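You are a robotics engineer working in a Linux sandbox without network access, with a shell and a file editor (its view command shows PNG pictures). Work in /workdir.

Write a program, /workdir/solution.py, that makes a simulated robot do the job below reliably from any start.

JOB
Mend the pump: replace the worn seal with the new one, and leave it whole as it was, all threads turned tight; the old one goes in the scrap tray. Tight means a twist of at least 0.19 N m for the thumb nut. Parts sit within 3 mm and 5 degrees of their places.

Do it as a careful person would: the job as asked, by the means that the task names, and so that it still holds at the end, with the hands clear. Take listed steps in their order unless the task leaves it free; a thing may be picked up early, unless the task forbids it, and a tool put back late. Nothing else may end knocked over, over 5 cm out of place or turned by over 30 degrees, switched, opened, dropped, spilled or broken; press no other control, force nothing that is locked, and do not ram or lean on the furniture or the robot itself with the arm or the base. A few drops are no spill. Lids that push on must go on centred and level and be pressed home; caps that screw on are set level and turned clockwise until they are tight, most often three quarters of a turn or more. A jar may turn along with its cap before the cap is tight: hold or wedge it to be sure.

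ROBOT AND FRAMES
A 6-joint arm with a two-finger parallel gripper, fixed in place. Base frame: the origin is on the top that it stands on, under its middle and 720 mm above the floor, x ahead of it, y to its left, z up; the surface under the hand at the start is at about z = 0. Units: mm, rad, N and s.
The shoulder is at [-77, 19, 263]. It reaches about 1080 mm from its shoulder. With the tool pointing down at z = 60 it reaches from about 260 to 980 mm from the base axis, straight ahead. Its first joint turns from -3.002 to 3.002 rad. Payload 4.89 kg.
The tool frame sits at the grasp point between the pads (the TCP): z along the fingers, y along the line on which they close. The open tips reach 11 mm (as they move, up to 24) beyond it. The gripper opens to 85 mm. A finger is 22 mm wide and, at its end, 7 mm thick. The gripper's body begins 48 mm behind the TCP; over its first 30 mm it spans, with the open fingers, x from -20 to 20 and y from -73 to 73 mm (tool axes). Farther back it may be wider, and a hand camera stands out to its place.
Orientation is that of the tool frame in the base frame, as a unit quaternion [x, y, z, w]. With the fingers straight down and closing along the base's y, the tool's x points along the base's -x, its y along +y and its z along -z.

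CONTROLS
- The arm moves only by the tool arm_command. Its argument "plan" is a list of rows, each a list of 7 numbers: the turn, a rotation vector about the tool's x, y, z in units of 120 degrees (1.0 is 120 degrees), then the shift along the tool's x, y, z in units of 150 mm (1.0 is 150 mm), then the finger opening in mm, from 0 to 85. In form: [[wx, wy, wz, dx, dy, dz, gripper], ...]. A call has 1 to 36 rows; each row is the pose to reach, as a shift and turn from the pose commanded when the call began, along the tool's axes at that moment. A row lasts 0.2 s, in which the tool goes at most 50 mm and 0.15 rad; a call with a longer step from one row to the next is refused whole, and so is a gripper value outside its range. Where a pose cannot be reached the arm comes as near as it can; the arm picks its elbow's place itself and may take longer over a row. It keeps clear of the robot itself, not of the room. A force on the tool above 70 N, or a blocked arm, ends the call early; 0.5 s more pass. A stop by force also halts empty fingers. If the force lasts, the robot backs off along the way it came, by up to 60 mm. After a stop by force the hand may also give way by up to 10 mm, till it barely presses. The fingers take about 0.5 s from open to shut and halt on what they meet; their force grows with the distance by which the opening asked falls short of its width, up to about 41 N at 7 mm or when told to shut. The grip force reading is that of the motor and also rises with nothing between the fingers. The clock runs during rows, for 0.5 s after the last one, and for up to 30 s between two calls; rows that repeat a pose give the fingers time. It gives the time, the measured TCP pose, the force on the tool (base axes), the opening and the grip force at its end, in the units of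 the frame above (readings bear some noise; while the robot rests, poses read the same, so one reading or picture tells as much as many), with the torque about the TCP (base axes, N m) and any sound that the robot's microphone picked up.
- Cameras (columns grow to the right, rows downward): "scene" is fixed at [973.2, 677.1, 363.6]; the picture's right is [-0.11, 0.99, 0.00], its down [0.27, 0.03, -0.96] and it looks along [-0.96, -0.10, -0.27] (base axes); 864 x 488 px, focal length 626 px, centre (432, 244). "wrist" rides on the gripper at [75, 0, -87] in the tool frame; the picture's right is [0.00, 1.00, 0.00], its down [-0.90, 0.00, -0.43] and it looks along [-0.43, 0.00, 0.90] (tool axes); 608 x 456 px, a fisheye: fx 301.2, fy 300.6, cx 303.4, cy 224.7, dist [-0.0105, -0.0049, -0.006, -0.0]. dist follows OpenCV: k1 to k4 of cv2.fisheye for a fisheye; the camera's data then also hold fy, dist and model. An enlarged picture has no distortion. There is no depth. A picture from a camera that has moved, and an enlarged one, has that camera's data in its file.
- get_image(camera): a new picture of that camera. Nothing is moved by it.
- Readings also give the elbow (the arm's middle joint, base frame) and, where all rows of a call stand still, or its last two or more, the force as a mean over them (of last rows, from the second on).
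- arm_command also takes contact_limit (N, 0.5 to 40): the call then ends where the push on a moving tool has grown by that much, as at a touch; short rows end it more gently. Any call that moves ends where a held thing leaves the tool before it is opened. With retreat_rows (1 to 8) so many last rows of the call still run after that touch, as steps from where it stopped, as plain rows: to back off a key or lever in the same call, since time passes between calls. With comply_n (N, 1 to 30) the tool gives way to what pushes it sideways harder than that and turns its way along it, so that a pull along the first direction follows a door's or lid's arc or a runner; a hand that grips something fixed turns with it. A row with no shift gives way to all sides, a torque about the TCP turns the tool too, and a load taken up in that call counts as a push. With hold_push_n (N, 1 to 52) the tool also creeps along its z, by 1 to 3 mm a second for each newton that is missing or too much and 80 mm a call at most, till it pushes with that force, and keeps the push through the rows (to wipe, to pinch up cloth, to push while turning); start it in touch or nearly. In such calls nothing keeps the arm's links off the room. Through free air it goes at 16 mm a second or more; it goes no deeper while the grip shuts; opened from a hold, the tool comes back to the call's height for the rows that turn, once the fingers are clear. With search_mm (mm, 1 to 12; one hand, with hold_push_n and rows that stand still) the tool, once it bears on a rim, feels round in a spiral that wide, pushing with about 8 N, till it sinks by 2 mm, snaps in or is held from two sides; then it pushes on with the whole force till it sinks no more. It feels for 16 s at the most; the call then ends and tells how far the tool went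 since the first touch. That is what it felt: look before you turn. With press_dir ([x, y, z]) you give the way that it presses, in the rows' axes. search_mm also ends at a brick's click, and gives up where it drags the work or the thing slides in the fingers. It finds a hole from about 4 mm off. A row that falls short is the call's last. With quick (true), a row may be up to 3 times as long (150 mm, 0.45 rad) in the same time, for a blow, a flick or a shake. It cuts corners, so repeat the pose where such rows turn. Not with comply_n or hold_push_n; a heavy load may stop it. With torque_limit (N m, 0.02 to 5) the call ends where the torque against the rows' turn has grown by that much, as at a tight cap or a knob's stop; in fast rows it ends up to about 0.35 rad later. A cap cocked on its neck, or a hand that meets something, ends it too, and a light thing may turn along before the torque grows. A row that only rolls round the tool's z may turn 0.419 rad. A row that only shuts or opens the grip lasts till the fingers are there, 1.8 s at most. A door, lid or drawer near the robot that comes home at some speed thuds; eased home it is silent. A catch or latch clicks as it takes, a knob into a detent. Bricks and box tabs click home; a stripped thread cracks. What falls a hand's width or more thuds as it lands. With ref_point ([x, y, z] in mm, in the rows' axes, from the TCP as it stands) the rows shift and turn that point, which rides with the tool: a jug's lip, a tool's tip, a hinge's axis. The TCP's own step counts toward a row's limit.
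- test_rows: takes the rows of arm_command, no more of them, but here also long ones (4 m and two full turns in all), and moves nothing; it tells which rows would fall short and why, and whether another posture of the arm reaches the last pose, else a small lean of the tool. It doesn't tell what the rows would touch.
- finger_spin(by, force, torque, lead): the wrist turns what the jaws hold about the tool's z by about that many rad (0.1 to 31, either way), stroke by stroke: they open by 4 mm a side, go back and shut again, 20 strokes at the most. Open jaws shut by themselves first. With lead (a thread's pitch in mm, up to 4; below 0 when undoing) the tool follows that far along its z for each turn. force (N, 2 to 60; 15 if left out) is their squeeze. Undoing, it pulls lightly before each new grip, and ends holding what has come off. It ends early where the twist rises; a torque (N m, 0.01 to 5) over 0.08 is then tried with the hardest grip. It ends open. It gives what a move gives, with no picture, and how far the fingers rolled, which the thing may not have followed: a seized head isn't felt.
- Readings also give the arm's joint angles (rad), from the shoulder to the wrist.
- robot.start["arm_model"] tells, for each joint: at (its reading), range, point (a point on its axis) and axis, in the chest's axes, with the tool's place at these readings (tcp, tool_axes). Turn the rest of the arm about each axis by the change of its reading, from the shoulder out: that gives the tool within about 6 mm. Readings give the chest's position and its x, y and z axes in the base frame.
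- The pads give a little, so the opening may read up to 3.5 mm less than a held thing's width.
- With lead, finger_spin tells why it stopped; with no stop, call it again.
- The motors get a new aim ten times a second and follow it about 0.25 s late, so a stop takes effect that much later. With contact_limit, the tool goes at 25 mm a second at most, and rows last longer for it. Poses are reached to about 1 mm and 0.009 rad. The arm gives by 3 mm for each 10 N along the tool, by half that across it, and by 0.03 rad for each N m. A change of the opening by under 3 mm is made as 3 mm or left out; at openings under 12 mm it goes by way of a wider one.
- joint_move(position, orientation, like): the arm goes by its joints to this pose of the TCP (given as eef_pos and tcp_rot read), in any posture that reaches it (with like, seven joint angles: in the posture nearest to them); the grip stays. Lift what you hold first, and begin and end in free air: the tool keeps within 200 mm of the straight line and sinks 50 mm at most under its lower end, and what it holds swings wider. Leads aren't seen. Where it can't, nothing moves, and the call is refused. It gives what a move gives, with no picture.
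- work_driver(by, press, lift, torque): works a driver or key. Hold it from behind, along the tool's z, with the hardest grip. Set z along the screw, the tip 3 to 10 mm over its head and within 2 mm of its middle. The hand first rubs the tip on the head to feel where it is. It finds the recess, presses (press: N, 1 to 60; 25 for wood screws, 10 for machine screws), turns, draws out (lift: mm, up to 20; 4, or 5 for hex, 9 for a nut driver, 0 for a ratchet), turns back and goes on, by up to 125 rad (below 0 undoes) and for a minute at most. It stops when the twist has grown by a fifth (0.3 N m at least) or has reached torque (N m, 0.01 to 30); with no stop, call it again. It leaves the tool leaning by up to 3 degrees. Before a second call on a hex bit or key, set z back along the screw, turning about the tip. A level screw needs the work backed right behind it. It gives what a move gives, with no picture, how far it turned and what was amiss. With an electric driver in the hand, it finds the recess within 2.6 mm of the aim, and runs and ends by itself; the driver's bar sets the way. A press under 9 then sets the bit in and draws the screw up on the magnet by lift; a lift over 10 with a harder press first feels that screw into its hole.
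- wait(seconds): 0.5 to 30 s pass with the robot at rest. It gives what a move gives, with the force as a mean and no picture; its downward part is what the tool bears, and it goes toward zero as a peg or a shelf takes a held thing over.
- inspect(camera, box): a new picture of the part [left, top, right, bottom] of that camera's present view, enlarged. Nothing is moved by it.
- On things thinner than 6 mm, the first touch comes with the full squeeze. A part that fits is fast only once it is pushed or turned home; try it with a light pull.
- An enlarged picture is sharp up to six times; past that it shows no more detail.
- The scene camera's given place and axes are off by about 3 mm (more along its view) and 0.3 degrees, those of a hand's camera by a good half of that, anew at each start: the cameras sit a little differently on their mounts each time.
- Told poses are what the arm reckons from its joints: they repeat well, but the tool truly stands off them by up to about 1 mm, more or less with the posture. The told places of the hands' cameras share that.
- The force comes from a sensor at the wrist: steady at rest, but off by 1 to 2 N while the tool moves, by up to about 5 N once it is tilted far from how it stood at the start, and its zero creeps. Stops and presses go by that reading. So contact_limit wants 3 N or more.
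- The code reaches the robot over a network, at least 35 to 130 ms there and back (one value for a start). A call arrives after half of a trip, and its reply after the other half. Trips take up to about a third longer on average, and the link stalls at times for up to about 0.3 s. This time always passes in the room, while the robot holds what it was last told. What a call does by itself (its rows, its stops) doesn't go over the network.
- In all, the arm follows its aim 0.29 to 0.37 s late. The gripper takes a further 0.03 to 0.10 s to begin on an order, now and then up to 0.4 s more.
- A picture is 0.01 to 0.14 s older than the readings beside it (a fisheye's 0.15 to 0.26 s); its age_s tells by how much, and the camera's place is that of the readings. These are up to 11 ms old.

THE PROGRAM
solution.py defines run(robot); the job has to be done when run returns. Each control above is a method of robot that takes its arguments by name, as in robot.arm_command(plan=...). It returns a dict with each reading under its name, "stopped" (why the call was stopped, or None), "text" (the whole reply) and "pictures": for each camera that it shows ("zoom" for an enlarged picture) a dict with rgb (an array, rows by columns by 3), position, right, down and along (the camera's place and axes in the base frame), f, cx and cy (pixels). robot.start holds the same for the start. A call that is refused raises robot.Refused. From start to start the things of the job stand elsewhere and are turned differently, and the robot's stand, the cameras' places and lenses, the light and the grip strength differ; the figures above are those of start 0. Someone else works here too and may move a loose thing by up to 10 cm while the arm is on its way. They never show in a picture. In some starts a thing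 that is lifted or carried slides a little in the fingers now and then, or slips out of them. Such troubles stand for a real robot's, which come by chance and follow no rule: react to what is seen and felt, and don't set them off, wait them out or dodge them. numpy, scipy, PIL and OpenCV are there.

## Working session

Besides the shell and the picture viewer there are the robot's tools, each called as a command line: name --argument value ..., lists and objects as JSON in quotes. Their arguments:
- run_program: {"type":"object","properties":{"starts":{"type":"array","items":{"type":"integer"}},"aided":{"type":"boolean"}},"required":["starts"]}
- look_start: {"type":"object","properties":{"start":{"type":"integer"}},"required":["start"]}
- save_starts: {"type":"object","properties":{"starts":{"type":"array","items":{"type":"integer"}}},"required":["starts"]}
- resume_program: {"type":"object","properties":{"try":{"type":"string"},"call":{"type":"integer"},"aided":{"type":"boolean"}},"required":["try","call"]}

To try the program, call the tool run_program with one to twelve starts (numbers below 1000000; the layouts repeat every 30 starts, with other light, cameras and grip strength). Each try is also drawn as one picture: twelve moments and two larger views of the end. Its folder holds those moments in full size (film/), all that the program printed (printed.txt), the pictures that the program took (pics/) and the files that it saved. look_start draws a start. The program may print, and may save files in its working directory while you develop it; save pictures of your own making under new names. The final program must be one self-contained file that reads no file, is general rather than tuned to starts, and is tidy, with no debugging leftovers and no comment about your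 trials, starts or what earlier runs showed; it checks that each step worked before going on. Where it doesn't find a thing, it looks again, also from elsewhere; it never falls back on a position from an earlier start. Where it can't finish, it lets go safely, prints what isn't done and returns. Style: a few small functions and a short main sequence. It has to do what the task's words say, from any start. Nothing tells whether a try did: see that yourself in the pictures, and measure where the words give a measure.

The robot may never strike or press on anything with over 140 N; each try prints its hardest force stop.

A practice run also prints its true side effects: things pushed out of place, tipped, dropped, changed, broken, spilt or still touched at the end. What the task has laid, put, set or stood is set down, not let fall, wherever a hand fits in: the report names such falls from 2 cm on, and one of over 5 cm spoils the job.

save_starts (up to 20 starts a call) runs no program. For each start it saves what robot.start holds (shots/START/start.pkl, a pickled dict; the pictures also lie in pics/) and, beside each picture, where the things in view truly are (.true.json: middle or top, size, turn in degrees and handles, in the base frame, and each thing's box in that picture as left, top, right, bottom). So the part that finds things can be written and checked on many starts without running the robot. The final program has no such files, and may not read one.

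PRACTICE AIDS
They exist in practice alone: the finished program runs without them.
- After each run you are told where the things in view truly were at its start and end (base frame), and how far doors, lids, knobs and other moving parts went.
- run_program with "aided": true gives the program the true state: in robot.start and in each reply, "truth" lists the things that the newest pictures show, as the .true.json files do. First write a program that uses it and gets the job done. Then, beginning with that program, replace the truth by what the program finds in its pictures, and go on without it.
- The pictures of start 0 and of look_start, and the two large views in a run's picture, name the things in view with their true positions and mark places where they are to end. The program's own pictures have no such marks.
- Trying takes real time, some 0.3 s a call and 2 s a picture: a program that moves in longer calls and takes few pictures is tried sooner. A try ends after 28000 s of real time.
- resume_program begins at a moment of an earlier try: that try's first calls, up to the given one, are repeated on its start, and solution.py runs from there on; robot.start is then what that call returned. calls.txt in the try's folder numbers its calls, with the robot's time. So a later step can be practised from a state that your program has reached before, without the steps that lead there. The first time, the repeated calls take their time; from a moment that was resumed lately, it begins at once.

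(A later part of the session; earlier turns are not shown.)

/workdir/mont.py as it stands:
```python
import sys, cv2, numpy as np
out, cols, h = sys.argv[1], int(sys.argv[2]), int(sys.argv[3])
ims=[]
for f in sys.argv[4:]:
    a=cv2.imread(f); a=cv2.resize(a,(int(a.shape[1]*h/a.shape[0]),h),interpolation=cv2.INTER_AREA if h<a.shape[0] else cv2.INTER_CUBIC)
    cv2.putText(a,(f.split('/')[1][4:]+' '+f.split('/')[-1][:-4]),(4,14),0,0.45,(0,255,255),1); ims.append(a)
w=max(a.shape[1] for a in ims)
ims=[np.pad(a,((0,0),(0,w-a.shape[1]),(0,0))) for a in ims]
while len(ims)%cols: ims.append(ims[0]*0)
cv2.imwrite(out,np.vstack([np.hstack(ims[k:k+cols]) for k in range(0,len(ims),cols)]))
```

```bash
cd /workdir; cut -c1-230 runs/014_start30/trace.txt | head -135
```

```text
5.5 c3 fit_model -> (<[163.9 615.1  -1.9] y45.0 t0.0> 0.93) 
5.5 c3 find_pump  -> <[163.9 615.1   0. ] y45.0 t0.0> 
20.9 c10 calibrate -> <[162.6 615.1  -0. ] y44.9 t0.0> mount [ 76.7   1.1 -89.4]
23.0 c11 blobs   thumb nut -> ([205.  595.2  17.5] [143.5 597.5  81.5] [181.  636.3  81.5] [115.9 616.6  17.5] [164.1 664.6  17.5]) 
24.2 c12 fit_model -> (<[145.7 594.2  85.5] y0.0 t2.2> 0.84) 
27.4 c14 fit_model -> (<[142.7 595.2  82.1] y0.2 t7.7> 0.95) 
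27.4 c14 find  thumb nut [142.8 595.3  81.5] -> <[142.7 595.2  82.1] y0.2 t7.7> 
107.6 c52 unscrew  [142.8 595.3   0. ] 81.50 -> None 
111.2 c54 fit_model -> (<[ 0.5 -0.  19.9] y0.0 t178.9> 0.93) 
111.2 c54 look_in_hand -> None lean 1.1 w 24.8
119.6 c57    ! eef_pos: [254.1, 523.7, 27.6] | ft_force: [0.1, 0.1, 1.5] | ft_torque: [0.0, 0.02, 0.01] | gripper_width: 24.8 | grip_force: 40.2 | stopped in row 14: the force on the tool changed by as much as was asked; the comma
122.2 c59 set_down  [254.3 523.    0. ] -> None 
124.2 c60 blobs   thumb nut -> ([253.6 523.7   7.5] [202.2 595.2  17.5] [180.1 636.3  81.5] [162.7 663.2  17.5]) 
125.3 c61 fit_model -> (<[253.3 524.7   8. ] y0.5 t10.5> 0.99) 
127.9 c63 fit_model -> (<[254.1 524.    8.1] y0.3 t7.5> 1.00) 
127.9 c63 find  thumb nut [254.2 523.5   7.5] -> <[254.1 524.    8.1] y0.3 t7.5> 
127.9 c63 bring  thumb nut [142.8 595.3  81.5]   -> [254.1 524.    8.1] 
129.4 c64 blobs   thumb nut -> ([254.3 523.    7.5] [203.6 593.8  17.5] [181.  633.5  81.5] [181.  636.3  81.5] [162.7 663.2  17.5]) 
130.5 c65 fit_model -> (<[184.  633.3  83.8] y0.0 t1.5> 0.88) 
133.6 c67 fit_model -> (<[182.8 635.4  82.2] y0.3 t8.1> 0.97) 
133.6 c67 find  thumb nut [182.4 634.9  81.5] -> <[182.8 635.4  82.2] y0.3 t8.1> 
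212.7 c105 unscrew  [182.4 634.9  -0. ] 81.50 -> None 
216.3 c107 fit_model -> (<[ 0.8 -0.  20. ] y0.0 t178.7> 0.94) 
216.3 c107 look_in_hand -> None lean 1.3 w 24.8
224.5 c110    ! eef_pos: [207.4, 476.4, 28.1] | ft_force: [-0.5, 0.2, 0.3] | ft_torque: [0.0, -0.09, 0.0] | gripper_width: 24.8 | grip_force: 41.1 | stopped in row 14: the force on the tool changed by as much as was asked; the com
227.2 c112 set_down  [207.6 476.4   0. ] -> None 
229.1 c113 blobs   thumb nut -> ([207.6 476.4   7.5] [253.6 523.7   7.5] [202.2 595.2  17.5]) 
230.3 c114 fit_model -> (<[206.3 476.9   7.4] y0.1 t12.0> 1.00) 
233.0 c116 fit_model -> (<[207.5 477.3   8.5] y0.2 t7.6> 0.99) 
233.0 c116 find  thumb nut [207.3 476.4   7.5] -> <[207.5 477.3   8.5] y0.2 t7.6> 
233.0 c116 bring  thumb nut [182.4 634.9  81.5]   -> [207.5 477.3   8.5] 
234.7 c117 blobs   pump head -> ([169.7 610.8  62. ] [157.7 622.9  62. ] [142.8 637.8  22. ]) 
235.8 c118 fit_model -> (<[163.9 615.   62.6] y44.8 t0.2> 0.92) 
240.0 c120 fit_model -> (<[163.6 615.   63.4] y44.8 t0.7> 0.89) 
240.0 c120 find  pump head [162.6 615.1  62. ] -> <[163.6 615.   63.4] y44.8 t0.7> 
240.0 c120 choose_grasp  pump head <[163.6 615.   63.4] y44.8 t0.7> -> <[163.6 615.   71.4] y-45.2 t180.0> 
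250.8 c125 grip_on  pump head <[163.6 615.   63.4] y44.8 t0.7> -> None 
255.5 c128 fit_model -> (<[-1.   0.   9.4] y-89.9 t179.8> 0.84) 
255.5 c128 look_in_hand -> None lean 0.2 w 76.0
262.9 c131    ! eef_pos: [346.5, 523.3, 21.3] | ft_force: [-0.3, 0.1, -2.3] | ft_torque: [0.0, -0.13, 0.0] | gripper_width: 76.0 | grip_force: 40.2 | stopped in row 14: the force on the tool changed by as much as was asked; the co
265.5 c133 set_down  [346.3 524.3  -0. ] -> None 
267.6 c134 blobs   pump head -> ([355.5 517.9  12. ] [346.3 528.   12. ] [169.6 608.   62. ]) 
268.8 c135 fit_model -> (<[346.4 523.9  13.7] y45.1 t0.6> 0.93) 
272.5 c137 fit_model -> (<[346.8 523.6  13.2] y45.2 t0.4> 0.95) 
272.5 c137 find  pump head [347.1 523.3  12. ] -> <[346.8 523.6  13.2] y45.2 t0.4> 
272.5 c137 bring  pump head [162.6 615.1  62. ]   -> [346.8 523.6  13.2] 
275.1 c138 blobs   worn seal -> () 
276.2 c139 fit_model -> (<[163.7 615.3  56.3] y0.0 t1.0> 0.78) 
279.4 c141 fit_model -> (<[163.3 614.9  56.4] y-0.0 t0.6> 0.77) 
279.4 c141 find  worn seal [162.6 615.1  55.5] -> <[163.3 614.9  56.4] y-0.0 t0.6> 
281.5 c142 spot_tray   -> [334.1 758.    4. ] 
281.5 c142 choose_grasp  worn seal <[163.3 614.9  56.4] y-0.0 t0.6> -> <[163.3 614.9  76.4] y-105.1 t180.0> 
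291.2 c147 grip_on  worn seal <[163.3 614.9  56.4] y-0.0 t0.6> -> None 
295.9 c150 fit_model -> (<[-0.2 -0.  22. ] y-105.0 t179.2> 0.77) 
295.9 c150 look_in_hand -> None lean -0.8 w 22.0
298.7 c151 spot_tray   -> [334.7 755.3   4. ] 
304.8 c154    ! eef_pos: [335.2, 755.3, 31.4] | ft_force: [-0.3, 0.5, 0.8] | ft_torque: [-0.07, -0.06, 0.01] | gripper_width: 22.0 | grip_force: 40.9 | stopped in row 15: the force on the tool changed by as much as was asked; the 
307.5 c156 set_down  [334.7 755.3   4. ] -> None 
310.0 c157 blobs   worn seal -> ([336.8 757.6   5.5]) 
311.1 c158 fit_model -> (<[336.4 755.9   7.6] y-0.0 t0.7> 0.98) 
314.9 c160 fit_model -> (<[336.  755.   10.3] y0.0 t0.8> 0.94) 
314.9 c160 find  worn seal [335.3 755.    5.5] -> <[336.  755.   10.3] y0.0 t0.8> 
317.6 c161 spot_tray   -> [332.9 759.4   4. ] 
317.6 c161 bring  worn seal [162.6 615.1  55.5]   -> [336.  755.   10.3] 
318.9 c162 blobs   new seal -> ([206.2 475.    5.5] [254.3 523.    5.5] [203.6 593.8  15.5]) 
320.0 c163 fit_model -> (<[203.5 594.5  16.5] y0.0 t0.3> 0.85) 
323.1 c165 fit_model -> (<[203.9 594.6  16.7] y-0.0 t0.9> 0.90) 
323.1 c165 find  new seal None -> <[203.9 594.6  16.7] y-0.0 t0.9> 
323.1 c165 choose_grasp  new seal <[203.9 594.6  16.7] y-0.0 t0.9> -> <[203.9 594.6  36.7] y-45.1 t180.0> 
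332.6 c170 grip_on  new seal <[203.9 594.6  16.7] y-0.0 t0.9> -> None 
337.5 c173 fit_model -> (<[-0.5  0.  21.4] y-45.2 t179.4> 0.94) 
337.5 c173 look_in_hand -> None lean -0.5 w 22.0
342.1 c175 fit_model -> (<[-0.6  0.  21.5] y-45.2 t179.5> 0.78) 
342.1 c175 look_in_hand -> None lean -0.4 w 22.0
348.1 c178    ! eef_pos: [162.7, 615.0, 76.7] | ft_force: [0.0, 1.1, 1.1] | ft_torque: [-0.15, -0.04, 0.0] | gripper_width: 22.0 | grip_force: 41.0 | stopped in row 15: the force on the tool changed by as much as was asked; the co
348.1 c178 seat  [162.6 615.1  55.5] -2.36 66.00 -> None err [ 0.5  0.2 -0.3]
353.9 c181 blobs   new seal -> ([206.2 475.    5.5] [254.3 523.    5.5] [163.3 614.4  55.5]) 
355.1 c182 fit_model -> (<[163.8 614.8  56.2] y0.0 t0.3> 0.82) 
358.2 c184 fit_model -> (<[163.8 615.6  57.3] y-0.0 t2.1> 0.91) 
358.2 c184 find  new seal [162.8 614.9  55.5] -> <[163.8 615.6  57.3] y-0.0 t2.1> 
358.2 c184 bring  new seal None   -> [163.8 615.6  57.3] 
360.2 c185 blobs   pump head -> ([356.2 517.2  12. ] [346.3 527.1  12. ]) 
361.4 c186 fit_model -> (<[345.9 523.6  14. ] y45.0 t0.9> 0.95) 
365.0 c188 fit_model -> (<[346.4 524.2  12.9] y45.2 t0.8> 0.97) 
365.0 c188 find  pump head [346.8 523.6  13.2] -> <[346.4 524.2  12.9] y45.2 t0.8> 
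365.0 c188 choose_grasp  pump head <[346.4 524.2  12.9] y45.2 t0.8> -> <[346.4 524.2  20.9] y-44.8 t180.0> 
375.9 c193 grip_on  pump head <[346.4 524.2  12.9] y45.2 t0.8> -> None 
380.8 c196 fit_model -> (<[0.1 0.  8.1] y-89.9 t179.7> 0.81) 
380.8 c196 look_in_hand -> None lean -0.3 w 76.0
384.2 c198 fit_model -> (<[0.  0.  8.2] y-90.0 t179.7> 0.82) 
384.2 c198 look_in_hand -> None lean -0.3 w 76.0
392.7 c202    ! eef_pos: [162.3, 615.0, 70.7] | ft_force: [0.4, -0.4, -2.6] | ft_torque: [0.07, -0.04, -0.01] | gripper_width: 76.0 | grip_force: 40.9 | stopped in row 3: the force on the tool changed by as much as was asked; the 
392.7 c202 seat  [162.6 615.1  62. ] -0.79 84.00 -> None err [-0.3 -0.1  0.5]
397.1 c205 blobs   pump head -> ([166.8 610.8  62. ] [155.5 622.2  62. ] [141.4 636.4  22. ]) 
398.2 c206 fit_model -> (<[163.2 615.   62.1] y44.7 t0.2> 0.91) 
402.0 c208 fit_model -> (<[162.4 615.2  62.6] y44.9 t1.5> 0.93) 
402.0 c208 find  pump head [162.  615.8  62. ] -> <[162.4 615.2  62.6] y44.9 t1.5> 
402.0 c208 bring  pump head [346.8 523.6  13.2]   -> [162.4 615.2  62.6] 
404.7 c209 blobs   thumb nut -> ([206.9 475.7   7.5] [254.3 523.    7.5]) 
405.9 c210 fit_model -> (<[253.2 524.2   7.8] y0.4 t9.7> 1.00) 
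408.3 c212 fit_model -> (<[253.5 524.3   8.6] y0.2 t6.8> 1.00) 
408.3 c212 find  thumb nut [254.1 524.    8.1] -> <[253.5 524.3   8.6] y0.2 t6.8> 
408.3 c212 choose_grasp  thumb nut <[253.5 524.3   8.6] y0.2 t6.8> -> <[253.5 524.3  28.1] y-45.1 t180.0> 
417.7 c217 grip_on  thumb nut <[253.5 524.3   8.6] y0.2 t6.8> -> None 
422.6 c220 fit_model -> (<[ 0.2  0.  20.3] y-45.4 t179.0> 0.99) 
422.6 c220 look_in_hand -> None lean 1.0 w 24.8
425.6 c222 fit_model -> (<[ 0.1 -0.  20.5] y-45.4 t178.9> 0.97) 
425.6 c222 look_in_hand -> None lean 1.1 w 24.8
429.7 c225    ! eef_pos: [143.5, 595.3, 112.5] | ft_force: [-0.3, 0.3, -0.5] | ft_torque: [-0.05, -0.05, -0.01] | gripper_width: 24.8 | grip_force: 40.6 | stopped in row 5: the force on the tool changed by as much as was asked; th
436.0 c226    ! eef_pos: [143.3, 595.0, 108.0] | ft_force: [-0.6, 0.9, 0.3] | ft_torque: [-0.07, -0.03, -0.01] | gripper_width: 24.5 | grip_force: 40.6 | the tool went since the first touch: [-0.2, 0.0, -0.2] | stopped in row 3: i
436.0 c226 seat  [142.8 595.3  87.7] -0.79 84.00 -> None err [ 0.2  0.1 -0.2]
517.4 c262    ! eef_pos: [142.7, 595.0, 102.4] | ft_force: [-0.3, 0.2, 0.6] | ft_torque: [-0.01, -0.01, -0.31] | gripper_width: 24.0 | grip_force: 40.3 | stopped in row 3: the torque grew by the amount asked; the commanded pose is
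525.6 c269 final_twist  [142.8 595.3   0. ] 81.71 -> True twist 0.34
530.8 c272 blobs   thumb nut -> ([207.6 476.4   7.5] [143.5 597.5  81.5] [115.9 616.6  17.5]) 
531.9 c273 fit_model -> (<[145.6 593.9  85.1] y0.0 t2.3> 0.83) 
535.0 c275 fit_model -> (<[142.7 595.9  82. ] y0.3 t8.6> 0.98) 
535.0 c275 find  thumb nut [142.9 595.   81.5] -> <[142.7 595.9  82. ] y0.3 t8.6> 
615.2 c313 unscrew  [142.8 595.3   0. ] 81.50 -> None 
618.8 c315 fit_model -> (<[ 0.5 -0.  19.7] y0.0 t178.9> 0.95) 
618.8 c315 look_in_hand -> None lean 1.1 w 24.8
623.4 c317 fit_model -> (<[ 0.6 -0.  19.6] y0.0 t179.0> 0.96) 
623.4 c317 look_in_hand -> None lean 1.0 w 24.8
627.7 c320    ! eef_pos: [143.3, 594.9, 107.6] | ft_force: [0.6, 0.5, 1.1] | ft_torque: [-0.06, 0.05, 0.0] | gripper_width: 24.5 | grip_force: 40.6 | stopped in row 7: the force on the tool changed by as much as was asked; the com
627.7 c320 seat  [142.8 595.3  87.7] -0.79 84.00 -> None err [ 0.7 -0.6  0.3]
711.0 c356    ! eef_pos: [143.2, 595.5, 101.9] | ft_force: [0.3, -0.3, 0.1] | ft_torque: [0.08, 0.07, -0.25] | gripper_width: 24.5 | grip_force: 40.3 | stopped in row 3: the torque grew by the amount asked; the commanded pose is n
717.6 c361 final_twist  [142.8 595.3   0. ] 81.70 -> True twist 0.37
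722.6 c364 blobs   thumb nut -> ([206.2 475.    7.5] [143.5 597.5  81.5] [139.9 598.2  81.5] [115.2 615.9  17.5]) 
723.8 c365 fit_model -> (<[144.5 594.1  84. ] y0.0 t1.6> 0.82) 
726.8 c367 fit_model -> (<[142.8 595.3  82. ] y0.2 t7.4> 0.97) 
726.8 c367 find  thumb nut [143.2 595.4  81.5] -> <[142.8 595.3  82. ] y0.2 t7.4> 
806.7 c405 unscrew  [142.8 595.3   0. ] 81.50 -> None 
810.3 c407 fit_model -> (<[ 0.5 -0.  20.1] y0.0 t178.9> 0.94) 
810.3 c407 look_in_hand -> None lean 1.0 w 24.5
814.9 c409 fit_model -> (<[ 0.5 -0.  20. ] y0.0 t179.1> 0.97) 
814.9 c409 look_in_hand -> None lean 0.9 w 24.5
```

```bash
cd /workdir; grep -v "blobs\|fit_model" runs/014_start43/trace.txt | cut -c1-260 | sed 's/eef_pos/p/; s/ft_force/F/; s/ft_torque/T/; s/gripper_width/w/; s/grip_force/g/'
```

```text
4.2 c2 find_pump  -> <[235.3 685.3   0. ] y45.1 t0.0> 
35.9 c16 calibrate -> <[233.  686.1  -0. ] y45.2 t0.0> mount [ 75.1   1.7 -88.3]
42.7 c20 find  thumb nut [213.3 666.2  81.5] -> <[212.5 667.3  82.6] y0.2 t7.5> 
124.3 c58 unscrew  [213.3 666.2   0. ] 81.50 -> None 
128.0 c60 look_in_hand -> None lean 0.8 w 24.8
130.8 c61    ! p: [296.8, 613.3, 132.3] | F: [-0.1, -0.2, 0.8] | T: [0.02, -0.02, -0.02] | w: 0.0 | g: 39.3 | heard: thud | stopped in row 10: the held thing left the tool; the commanded pose is now the measured one
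130.8 c61 set_down RAISED the thumb nut is not in the fingers
137.0 c65 find  thumb nut [296.8 613.3   7.5] -> <[276.6 630.9   7.2] y0.0 t0.8> 
137.0 c65 bring  thumb nut [213.3 666.2  81.5]   -> [276.6 630.9   7.2] 
143.5 c69 find  thumb nut [252.7 706.   81.5] -> <[251.7 706.6  83.1] y0.2 t8.1> 
225.5 c107 unscrew  [252.7 706.   -0. ] 81.50 -> None 
229.2 c109 look_in_hand -> None lean 0.6 w 24.8
237.6 c112    ! p: [329.0, 590.6, 28.0] | F: [0.4, -0.3, 1.6] | T: [0.06, 0.07, 0.01] | w: 24.3 | g: 49.1 | stopped in row 14: the force on the tool changed by as much as was asked; the commanded pose now lies on the r
240.3 c114 set_down  [329.5 590.3   0. ] -> None 
246.1 c118 find  thumb nut [329.1 590.6   7.5] -> <[328.8 591.6   9. ] y0.1 t6.1> 
246.1 c118 bring  thumb nut [252.7 706.   81.5]   -> [328.8 591.6   9. ] 
253.0 c122 find  pump head [233.  686.1  62. ] -> <[232.5 687.   62.9] y45.0 t2.1> 
253.0 c122 choose_grasp  pump head <[232.5 687.   62.9] y45.0 t2.1> -> <[232.5 687.   70.9] y-45.0 t180.0> 
264.1 c127 grip_on  pump head <[232.5 687.   62.9] y45.0 t2.1> -> None 
268.9 c130 look_in_hand -> None lean -0.4 w 75.9
276.4 c133    ! p: [274.1, 519.7, 20.1] | F: [-0.2, -0.9, -1.7] | T: [0.24, -0.06, 0.01] | w: 75.9 | g: 48.9 | stopped in row 15: the force on the tool changed by as much as was asked; the commanded pose now lies on th
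279.1 c135 set_down  [274.6 517.9   0. ] -> None 
286.6 c139 find  pump head [273.9 519.6  12. ] -> <[275.  519.7  13.1] y45.0 t2.2> 
286.6 c139 bring  pump head [233.  686.1  62. ]   -> [275.  519.7  13.1] 
293.9 c143 find  worn seal [233.  686.1  55.5] -> <[232.9 686.7  57.3] y0.1 t6.3> 
296.2 c144 spot_tray   -> [324.6 771.2   4. ] 
296.2 c144 choose_grasp  worn seal <[232.9 686.7  57.3] y0.1 t6.3> -> <[232.9 686.7  77.3] y15.2 t180.0> 
306.1 c149 grip_on  worn seal <[232.9 686.7  57.3] y0.1 t6.3> -> None 
311.0 c152 look_in_hand -> None lean -1.1 w 21.9
313.8 c153 spot_tray   -> [332.8 761.5   4. ] 
319.9 c156    ! p: [332.5, 762.8, 31.4] | F: [0.4, -0.9, 1.2] | T: [0.16, 0.02, 0.01] | w: 21.9 | g: 48.4 | stopped in row 15: the force on the tool changed by as much as was asked; the commanded pose now lies on the r
322.7 c158 set_down  [332.8 761.5   4. ] -> None 
329.5 c162 find  worn seal [332.3 762.4   5.5] -> <[333.  762.9   9.3] y-0.0 t0.8> 
331.8 c163 spot_tray   -> [324.1 770.9   4. ] 
331.8 c163 bring  worn seal [233.  686.1  55.5]   -> [333.  762.9   9.3] 
340.4 c169 find  new seal None -> <[411.3 620.9   7.3] y0.9 t16.8> 
340.4 c169 choose_grasp  new seal <[411.3 620.9   7.3] y0.9 t16.8> -> <[413.9 619.7  27.1] y-24.8 t171.6> 
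350.2 c174 grip_on  new seal <[411.3 620.9   7.3] y0.9 t16.8> -> None 
355.2 c177 look_in_hand -> None lean 7.5 w 21.6
360.7 c179 look_in_hand -> None lean 7.6 w 21.6
366.8 c182    ! p: [232.6, 685.4, 76.9] | F: [-0.1, -0.9, 0.8] | T: [0.15, -0.02, 0.03] | w: 21.6 | g: 49.3 | stopped in row 14: the force on the tool changed by as much as was asked; the commanded pose now lies on the
366.8 c182 seat  [233.  686.1  55.5] -2.35 66.00 -> None err [ 0.1  0.3 -0.4]
377.2 c188 find  new seal [232.8 685.4  55.5] -> <[233.4 687.2  58.7] y-0.1 t5.1> 
377.2 c188 choose_grasp  new seal <[233.4 687.2  58.7] y-0.1 t5.1> -> <[233.4 687.2  78.7] y15.2 t180.0> 
387.4 c193 grip_on  new seal <[233.4 687.2  58.7] y-0.1 t5.1> -> None 
392.2 c196 look_in_hand -> None lean -0.4 w 21.3
398.2 c198 look_in_hand -> None lean -0.8 w 21.3
404.3 c201    ! p: [232.5, 685.4, 79.5] | F: [0.3, -0.2, 1.1] | T: [0.03, 0.03, 0.01] | w: 21.3 | g: 49.0 | stopped in row 14: the force on the tool changed by as much as was asked; the commanded pose now lies on the r
404.3 c201 seat  [233.  686.1  55.5] -2.35 66.00 -> None err [ 0.1  0.4 -0. ]
414.8 c207 find  new seal [232.6 685.3  55.5] -> <[233.4 687.2  57.3] y0.0 t1.2> 
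414.8 c207 bring  new seal None   -> [233.4 687.2  57.3] 
421.6 c211 find  pump head [275.  519.7  13.1] -> <[275.4 519.8  13. ] y45.2 t1.2> 
421.6 c211 choose_grasp  pump head <[275.4 519.8  13. ] y45.2 t1.2> -> <[275.4 519.8  21. ] y-44.8 t180.0> 
432.7 c216 grip_on  pump head <[275.4 519.8  13. ] y45.2 t1.2> -> None 
437.7 c219 look_in_hand -> None lean -0.3 w 75.9
441.0 c221 look_in_hand -> None lean -0.1 w 75.9
448.9 c224    ! p: [232.2, 686.5, 71.4] | F: [-0.3, -2.0, -2.6] | T: [0.25, -0.02, 0.0] | w: 75.9 | g: 49.0 | stopped in row 20: the force on the tool changed by as much as was asked; the commanded pose now lies on the
448.9 c224 seat  [233.  686.1  62. ] -0.78 84.00 -> None err [-0.5 -0.3  0.2]
458.5 c230 find  pump head [232.1 686.3  62. ] -> <[232.7 687.   63.4] y45.2 t1.2> 
458.5 c230 bring  pump head [275.  519.7  13.1]   -> [232.7 687.   63.4] 
465.4 c234 find  thumb nut [276.6 630.9   7.2] -> <[276.7 631.2   8.6] y0.1 t4.5> 
465.4 c234 choose_grasp  thumb nut <[276.7 631.2   8.6] y0.1 t4.5> -> <[276.7 631.2  28.1] y-44.8 t180.0> 
475.0 c239 grip_on RAISED the thumb nut is not in the fingers
482.3 c244 find  thumb nut [276.8 631.2   7.5] -> <[328.9 591.2   8.5] y0.1 t4.6> 
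482.3 c244 choose_grasp  thumb nut <[328.9 591.2   8.5] y0.1 t4.6> -> <[328.9 591.2  28. ] y-44.8 t180.0> 
491.9 c249 grip_on  thumb nut <[328.9 591.2   8.5] y0.1 t4.6> -> None 
496.9 c252 look_in_hand -> None lean 0.6 w 24.3
500.0 c254 look_in_hand -> None lean 0.6 w 24.3
504.5 c257    ! p: [213.7, 665.5, 108.6] | F: [0.8, -0.9, 0.6] | T: [0.11, 0.08, 0.01] | w: 24.3 | g: 48.9 | stopped in row 7: the force on the tool changed by as much as was asked; the commanded pose now lies on the r
504.5 c257 seat  [213.3 666.2  87.7] -0.78 84.00 -> None err [ 0.  -0.5  0.6]
589.5 c293    ! p: [213.1, 665.9, 102.6] | F: [0.1, 0.0, -0.1] | T: [0.06, 0.05, -0.18] | w: 24.3 | g: 48.9 | stopped in row 3: the torque grew by the amount asked; the commanded pose is now the measured one
596.1 c298 final_twist  [213.3 666.2   0. ] 81.70 -> True twist 0.45
605.7 c304 find  thumb nut [213.5 666.3  81.5] -> <[213.9 666.7  80.6] y0.1 t3.2> 
605.7 c304 bring  thumb nut [276.6 630.9   7.2]   -> [213.9 666.7  80.6] 
612.1 c308 find  thumb nut [328.8 591.6   9. ] -> <[255.9 534.9   7.8] y0.0 t1.8> 
612.1 c308 choose_grasp  thumb nut <[255.9 534.9   7.8] y0.0 t1.8> -> <[255.9 534.9  27.3] y-44.8 t180.0> 
621.9 c313 grip_on  thumb nut <[255.9 534.9   7.8] y0.0 t1.8> -> None 
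626.9 c316 look_in_hand -> None lean 0.8 w 24.8
628.7 c317    ! p: [252.3, 679.3, 125.0] | F: [0.7, -1.2, 0.2] | T: [0.2, 0.1, -0.02] | w: 0.0 | g: 34.8 | heard: thud | stopped in row 5: the held thing left the tool; the commanded pose is now the measured one
628.7 c317 seat RAISED the thumb nut is not in the fingers
643.3 c326 find  thumb nut [252.3 679.3  57.5] -> <[184.8 530.7   3.7] y0.0 t2.4> 
643.3 c326 choose_grasp  thumb nut <[184.8 530.7   7.5] y0.0 t2.4> -> <[184.8 530.7  27. ] y-14.8 t180.0> 
653.0 c331 grip_on  thumb nut <[184.8 530.7   7.5] y0.0 t2.4> -> None 
658.0 c334 look_in_hand -> None lean 1.3 w 24.0
661.2 c336 look_in_hand -> None lean 1.2 w 24.0
666.4 c339 seat  [252.7 706.   87.7] -0.78 84.00 -> None err [ 0.1  0.1 -5.4]
678.0 c345    ! p: [252.5, 706.0, 109.6] | F: [-0.7, 0.0, 0.9] | T: [0.04, -0.03, 0.01] | w: 15.7 | g: 48.9 | stopped in row 4: the torque grew by the amount asked; the commanded pose is now the measured one
699.1 c365 final_twist  [252.7 706.   -0. ] 86.93 -> False twist 0.02
842.0 c422    ! p: [302.3, 630.5, 132.1] | F: [-0.3, -1.0, 0.0] | T: [0.14, -0.01, -0.01] | w: 0.0 | g: 35.7 | heard: thud | stopped in row 9: the held thing left the tool; the commanded pose is now the measured one
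842.0 c422 set_down RAISED the thumb nut is not in the fingers
853.1 c429 find  thumb nut [302.3 630.5   7.5] -> <[287.3 646.8   6.3] y0.3 t8.5> 
853.1 c429 choose_grasp  thumb nut <[287.3 646.8   7.5] y0.3 t8.5> -> <[287.3 646.8  27. ] y-44.8 t180.0> 
862.7 c434 grip_on  thumb nut <[287.3 646.8   7.5] y0.3 t8.5> -> None 
867.7 c437 look_in_hand -> None lean 1.0 w 24.3
870.4 c439 look_in_hand -> None lean 0.7 w 24.3
875.3 c442 seat  [252.7 706.   87.7] -0.78 84.00 -> None err [-0.  -0.2 -5.1]
887.0 c448    ! p: [252.9, 705.6, 109.5] | F: [-2.5, -4.7, 8.7] | T: [-0.34, 0.15, 0.0] | w: 15.7 | g: 48.8 | stopped in row 3: the torque grew by the amount asked; the commanded pose is now the measured one
908.3 c468 final_twist  [252.7 706.   -0. ] 86.98 -> False twist -0.02
915.6 c473    ! p: [252.6, 706.4, 109.4] | F: [-0.8, -0.2, 0.6] | T: [0.04, -0.18, 0.08] | w: 15.1 | g: 48.3 | stopped in row 4: the torque grew by the amount asked; the commanded pose is now the measured one
928.3 c484 final_twist  [252.7 706.   -0. ] 86.87 -> True twist 0.37
938.5 c490 find  thumb nut [252.8 706.3  81.5] -> <[251.3 708.4  85.8] y1.1 t16.1> 
998.8 c518 unscrew  [252.7 706.   -0. ] 83.33 -> None 
1002.5 c520 look_in_hand RAISED the thumb nut cannot be made out in the fingers
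1009.8 c523    ! p: [324.7, 594.5, 50.1] | F: [0.1, -0.8, 1.1] | T: [0.1, 0.02, 0.01] | w: 0.0 | g: 35.8 | heard: thud | stopped in row 3: the held thing left the tool; the commanded pose is now the measured one
1009.8 c523 set_down RAISED the thumb nut is not in the fingers
1030.5 c533 find RAISED the thumb nut was not found
1030.5 c533 bring RAISED the thumb nut was not found
```

View /workdir/runs/014_start43/film.png

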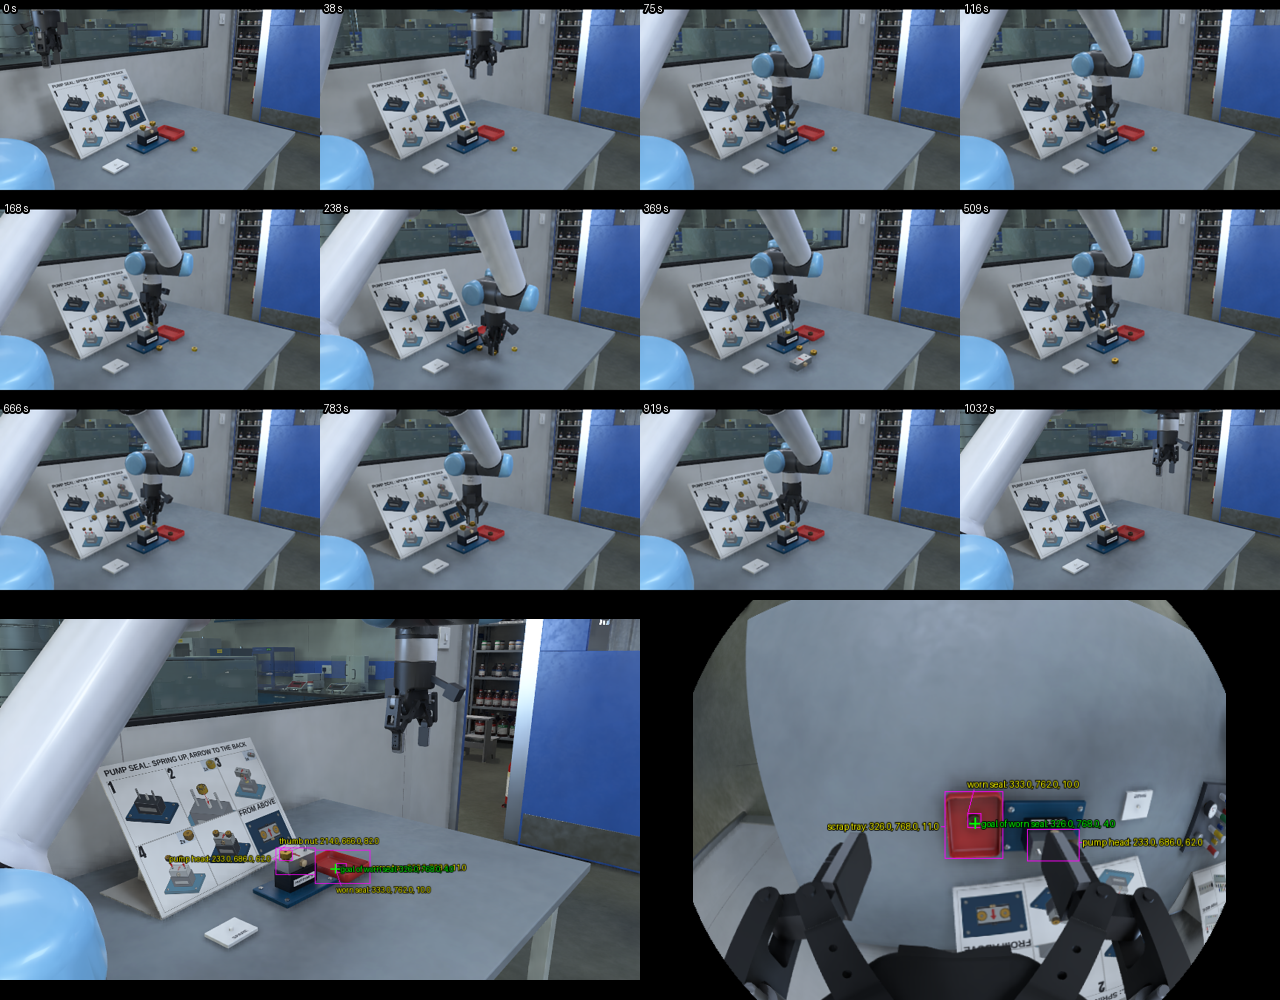

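```bash
cd /workdir
ls runs/014_start43/pics | grep png | tr '\n' ' '; grep -n "inspect\|get_image" runs/014_start43/calls.txt | awk '{print $1,$2,$3,$4,$5}' | tail -45 | tr '\n' ';'
```

```text
000_scene.png 000_wrist.png 001_scene.png 003_wrist.png 005_zoom.png 010_zoom.png 016_zoom.png 021_zoom.png 027_zoom.png 030_wrist.png 032_zoom.png 035_zoom.png 089_zoom.png 093_wrist.png 095_zoom.png 098_zoom.png 100_wrist.png 103_zoom.png 106_zoom.png 155_zoom.png 163_wrist.png 165_zoom.png 168_zoom.png 170_wrist.png 172_zoom.png 176_zoom.png 177_wrist.png 187_zoom.png 195_wrist.png 197_zoom.png 200_zoom.png 202_wrist.png 204_zoom.png 207_zoom.png 209_wrist.png 211_wrist.png 220_zoom.png 223_wrist.png 230_wrist.png 232_zoom.png 235_zoom.png 238_wrist.png 240_wrist.png 242_zoom.png 244_zoom.png 246_zoom.png 249_zoom.png 250_wrist.png 260_zoom.png 263_zoom.png 271_wrist.png 273_zoom.png 276_zoom.png 277_wrist.png 287_zoom.png 290_zoom.png 297_wrist.png 300_zoom.png 303_zoom.png 305_wrist.png 307_zoom.png 310_zoom.png 311_wrist.png 321_zoom.png 324_zoom.png 331_wrist.png 333_zoom.png 337_zoom.png 339_wrist.png 341_zoom.png 344_zoom.png 345_wrist.png 353_wrist.png 355_zoom.png 358_zoom.png 359_wrist.png 369_zoom.png 372_zoom.png 424_wrist.png 426_zoom.png 429_zoom.png 431_wrist.png 433_zoom.png 436_zoom.png 437_wrist.png 446_zoom.png 450_wrist.png 452_zoom.png 454_zoom.png 456_wrist.png 458_zoom.png 460_wrist.png 462_zoom.png 465_zoom.png 466_wrist.png 475_zoom.png 478_zoom.png 571_wrist.png 573_zoom.png 575_zoom.png 577_wrist.png 579_zoom.png 582_zoom.png 583_wrist.png 592_zoom.png 595_zoom.png 646_wrist.png 648_zoom.png 651_zoom.png 683_zoom.png 689_wrist.png 691_zoom.png 693_wrist.png 695_wrist.png 698_wrist.png 700_zoom.png 702_wrist.png 704_zoom.png 706_wrist.png 317:317 482.3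 s inspect ;318:318 482.6 s get_image ;327:327 497.0 s inspect ;330:330 500.1 s inspect ;378:378 601.3 s get_image ;380:380 602.5 s inspect ;383:383 605.8 s inspect ;385:385 608.0 s get_image ;387:387 609.2 s inspect ;390:390 612.2 s inspect ;391:391 612.5 s get_image ;400:400 627.0 s inspect ;403:403 630.7 s get_image ;405:405 631.9 s inspect ;407:407 633.6 s inspect ;409:409 635.9 s get_image ;411:411 637.1 s inspect ;413:413 639.6 s get_image ;415:415 640.8 s inspect ;418:418 643.3 s inspect ;419:419 643.6 s get_image ;428:428 658.0 s inspect ;431:431 661.3 s inspect ;519:519 844.1 s get_image ;521:521 845.3 s inspect ;523:523 846.7 s inspect ;525:525 848.9 s get_image ;527:527 850.1 s inspect ;530:530 853.1 s inspect ;531:531 853.4 s get_image ;540:540 867.8 s inspect ;543:543 870.5 s inspect ;592:592 934.3 s get_image ;594:594 935.5 s inspect ;597:597 938.6 s inspect ;628:628 1002.5 s inspect ;634:634 1013.2 s get_image ;636:636 1014.5 s inspect ;638:638 1016.7 s get_image ;640:640 1019.0 s get_image ;642:642 1022.1 s get_image ;644:644 1023.3 s inspect ;646:646 1026.5 s get_image ;648:648 1027.7 s inspect ;650:650 1030.6 s get_image ;
```

```bash
cd /workdir/runs/014_start43/pics; cat 452_zoom.json | head -c 600; python3 /workdir/mont.py /workdir/v/a.png 6 310 032_zoom.png 035_zoom.png 095_zoom.png 098_zoom.png 246_zoom.png 249_zoom.png 450_wrist.png 452_zoom.png 454_zoom.png 458_zoom.png 462_zoom.png 465_zoom.png 475_zoom.png 573_zoom.png 579_zoom.png 582_zoom.png 592_zoom.png 648_zoom.png 651_zoom.png 683_zoom.png 276_zoom.png 303_zoom.png 207_zoom.png 089_zoom.png
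```

```text
{"position": [339.8, 579.6, 387.4], "right": [-0.7064, -0.7078, 0.0025], "down": [-0.6388, 0.639, 0.4286], "along": [-0.305, 0.3011, -0.9035], "f": 1753.7, "cx": 163.6, "cy": 274.1, "age_s": 0.201}Traceback (most recent call last):
  File "/workdir/mont.py", line 6, in <module>
    cv2.putText(a,(f.split('/')[1][4:]+' '+f.split('/')[-1][:-4]),(4,14),0,0.45,(0,255,255),1); ims.append(a)
                   ~~~~~~~~~~~~^^^
IndexError: list index out of range
```

View /workdir/v/a.png

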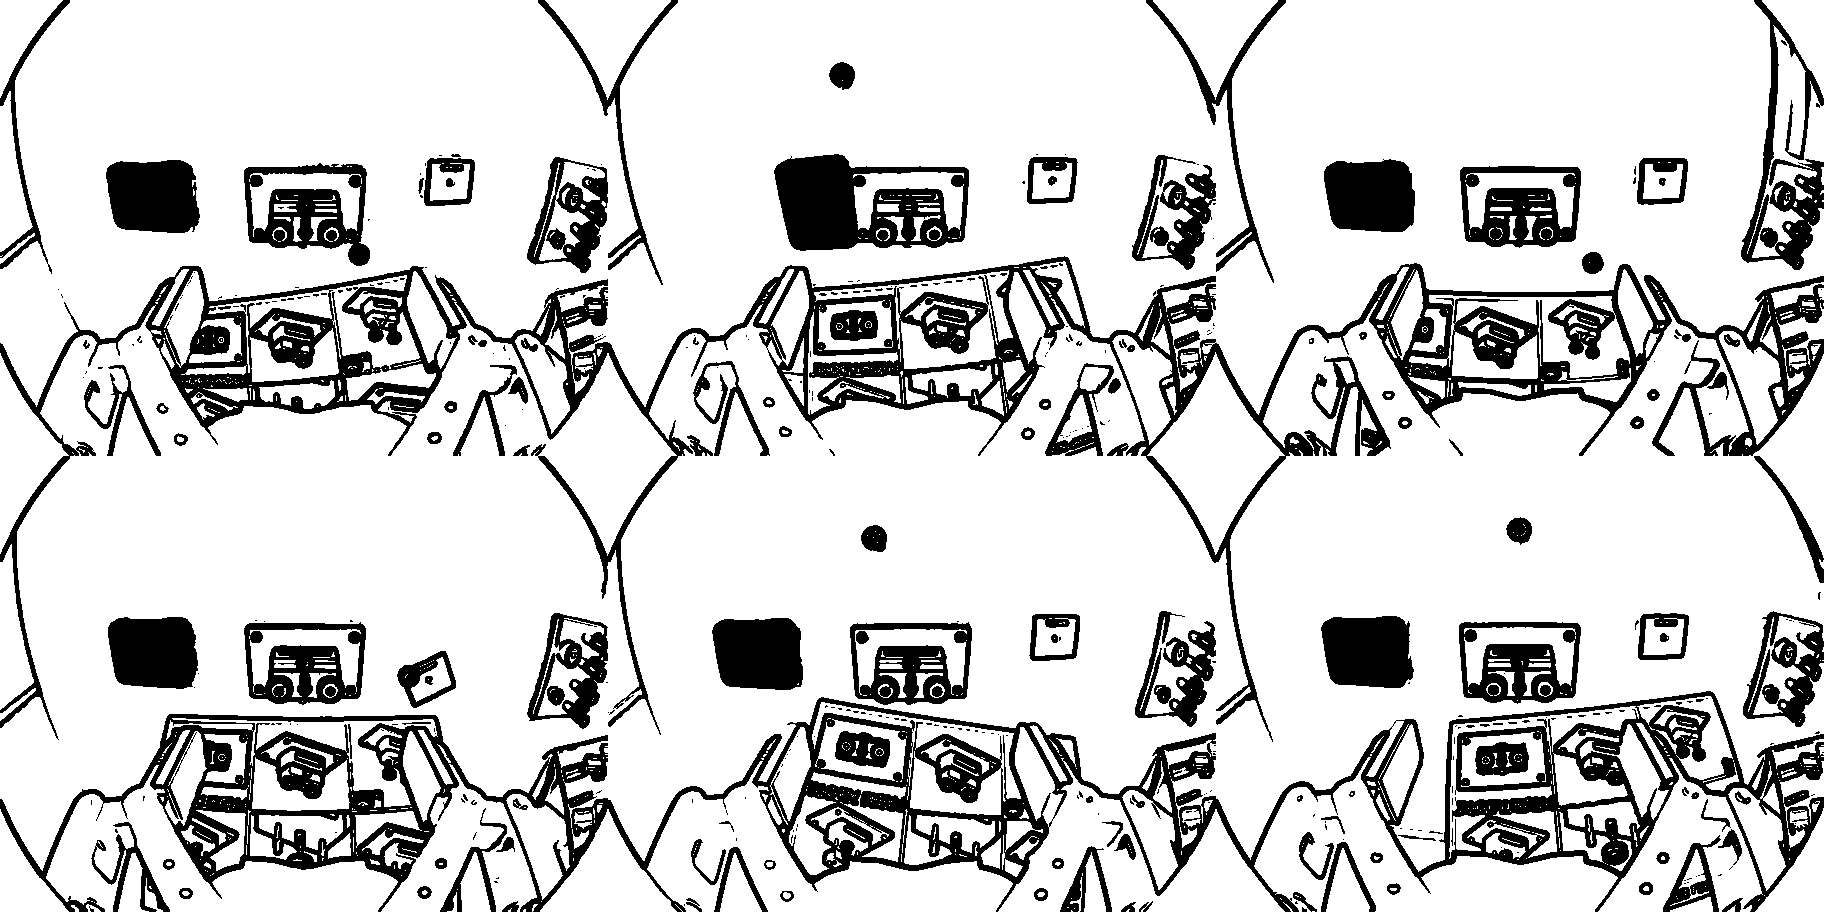

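```bash
cd /workdir; python3 mont.py v/a.png 6 310 $(for k in 032_zoom 035_zoom 095_zoom 098_zoom 246_zoom 249_zoom 450_wrist 452_zoom 454_zoom 458_zoom 462_zoom 465_zoom 475_zoom 573_zoom 579_zoom 582_zoom 592_zoom 648_zoom 651_zoom 683_zoom 276_zoom 303_zoom 207_zoom 089_zoom; do echo runs/014_start43/pics/$k.png; done)
```

```text
(no output)
```

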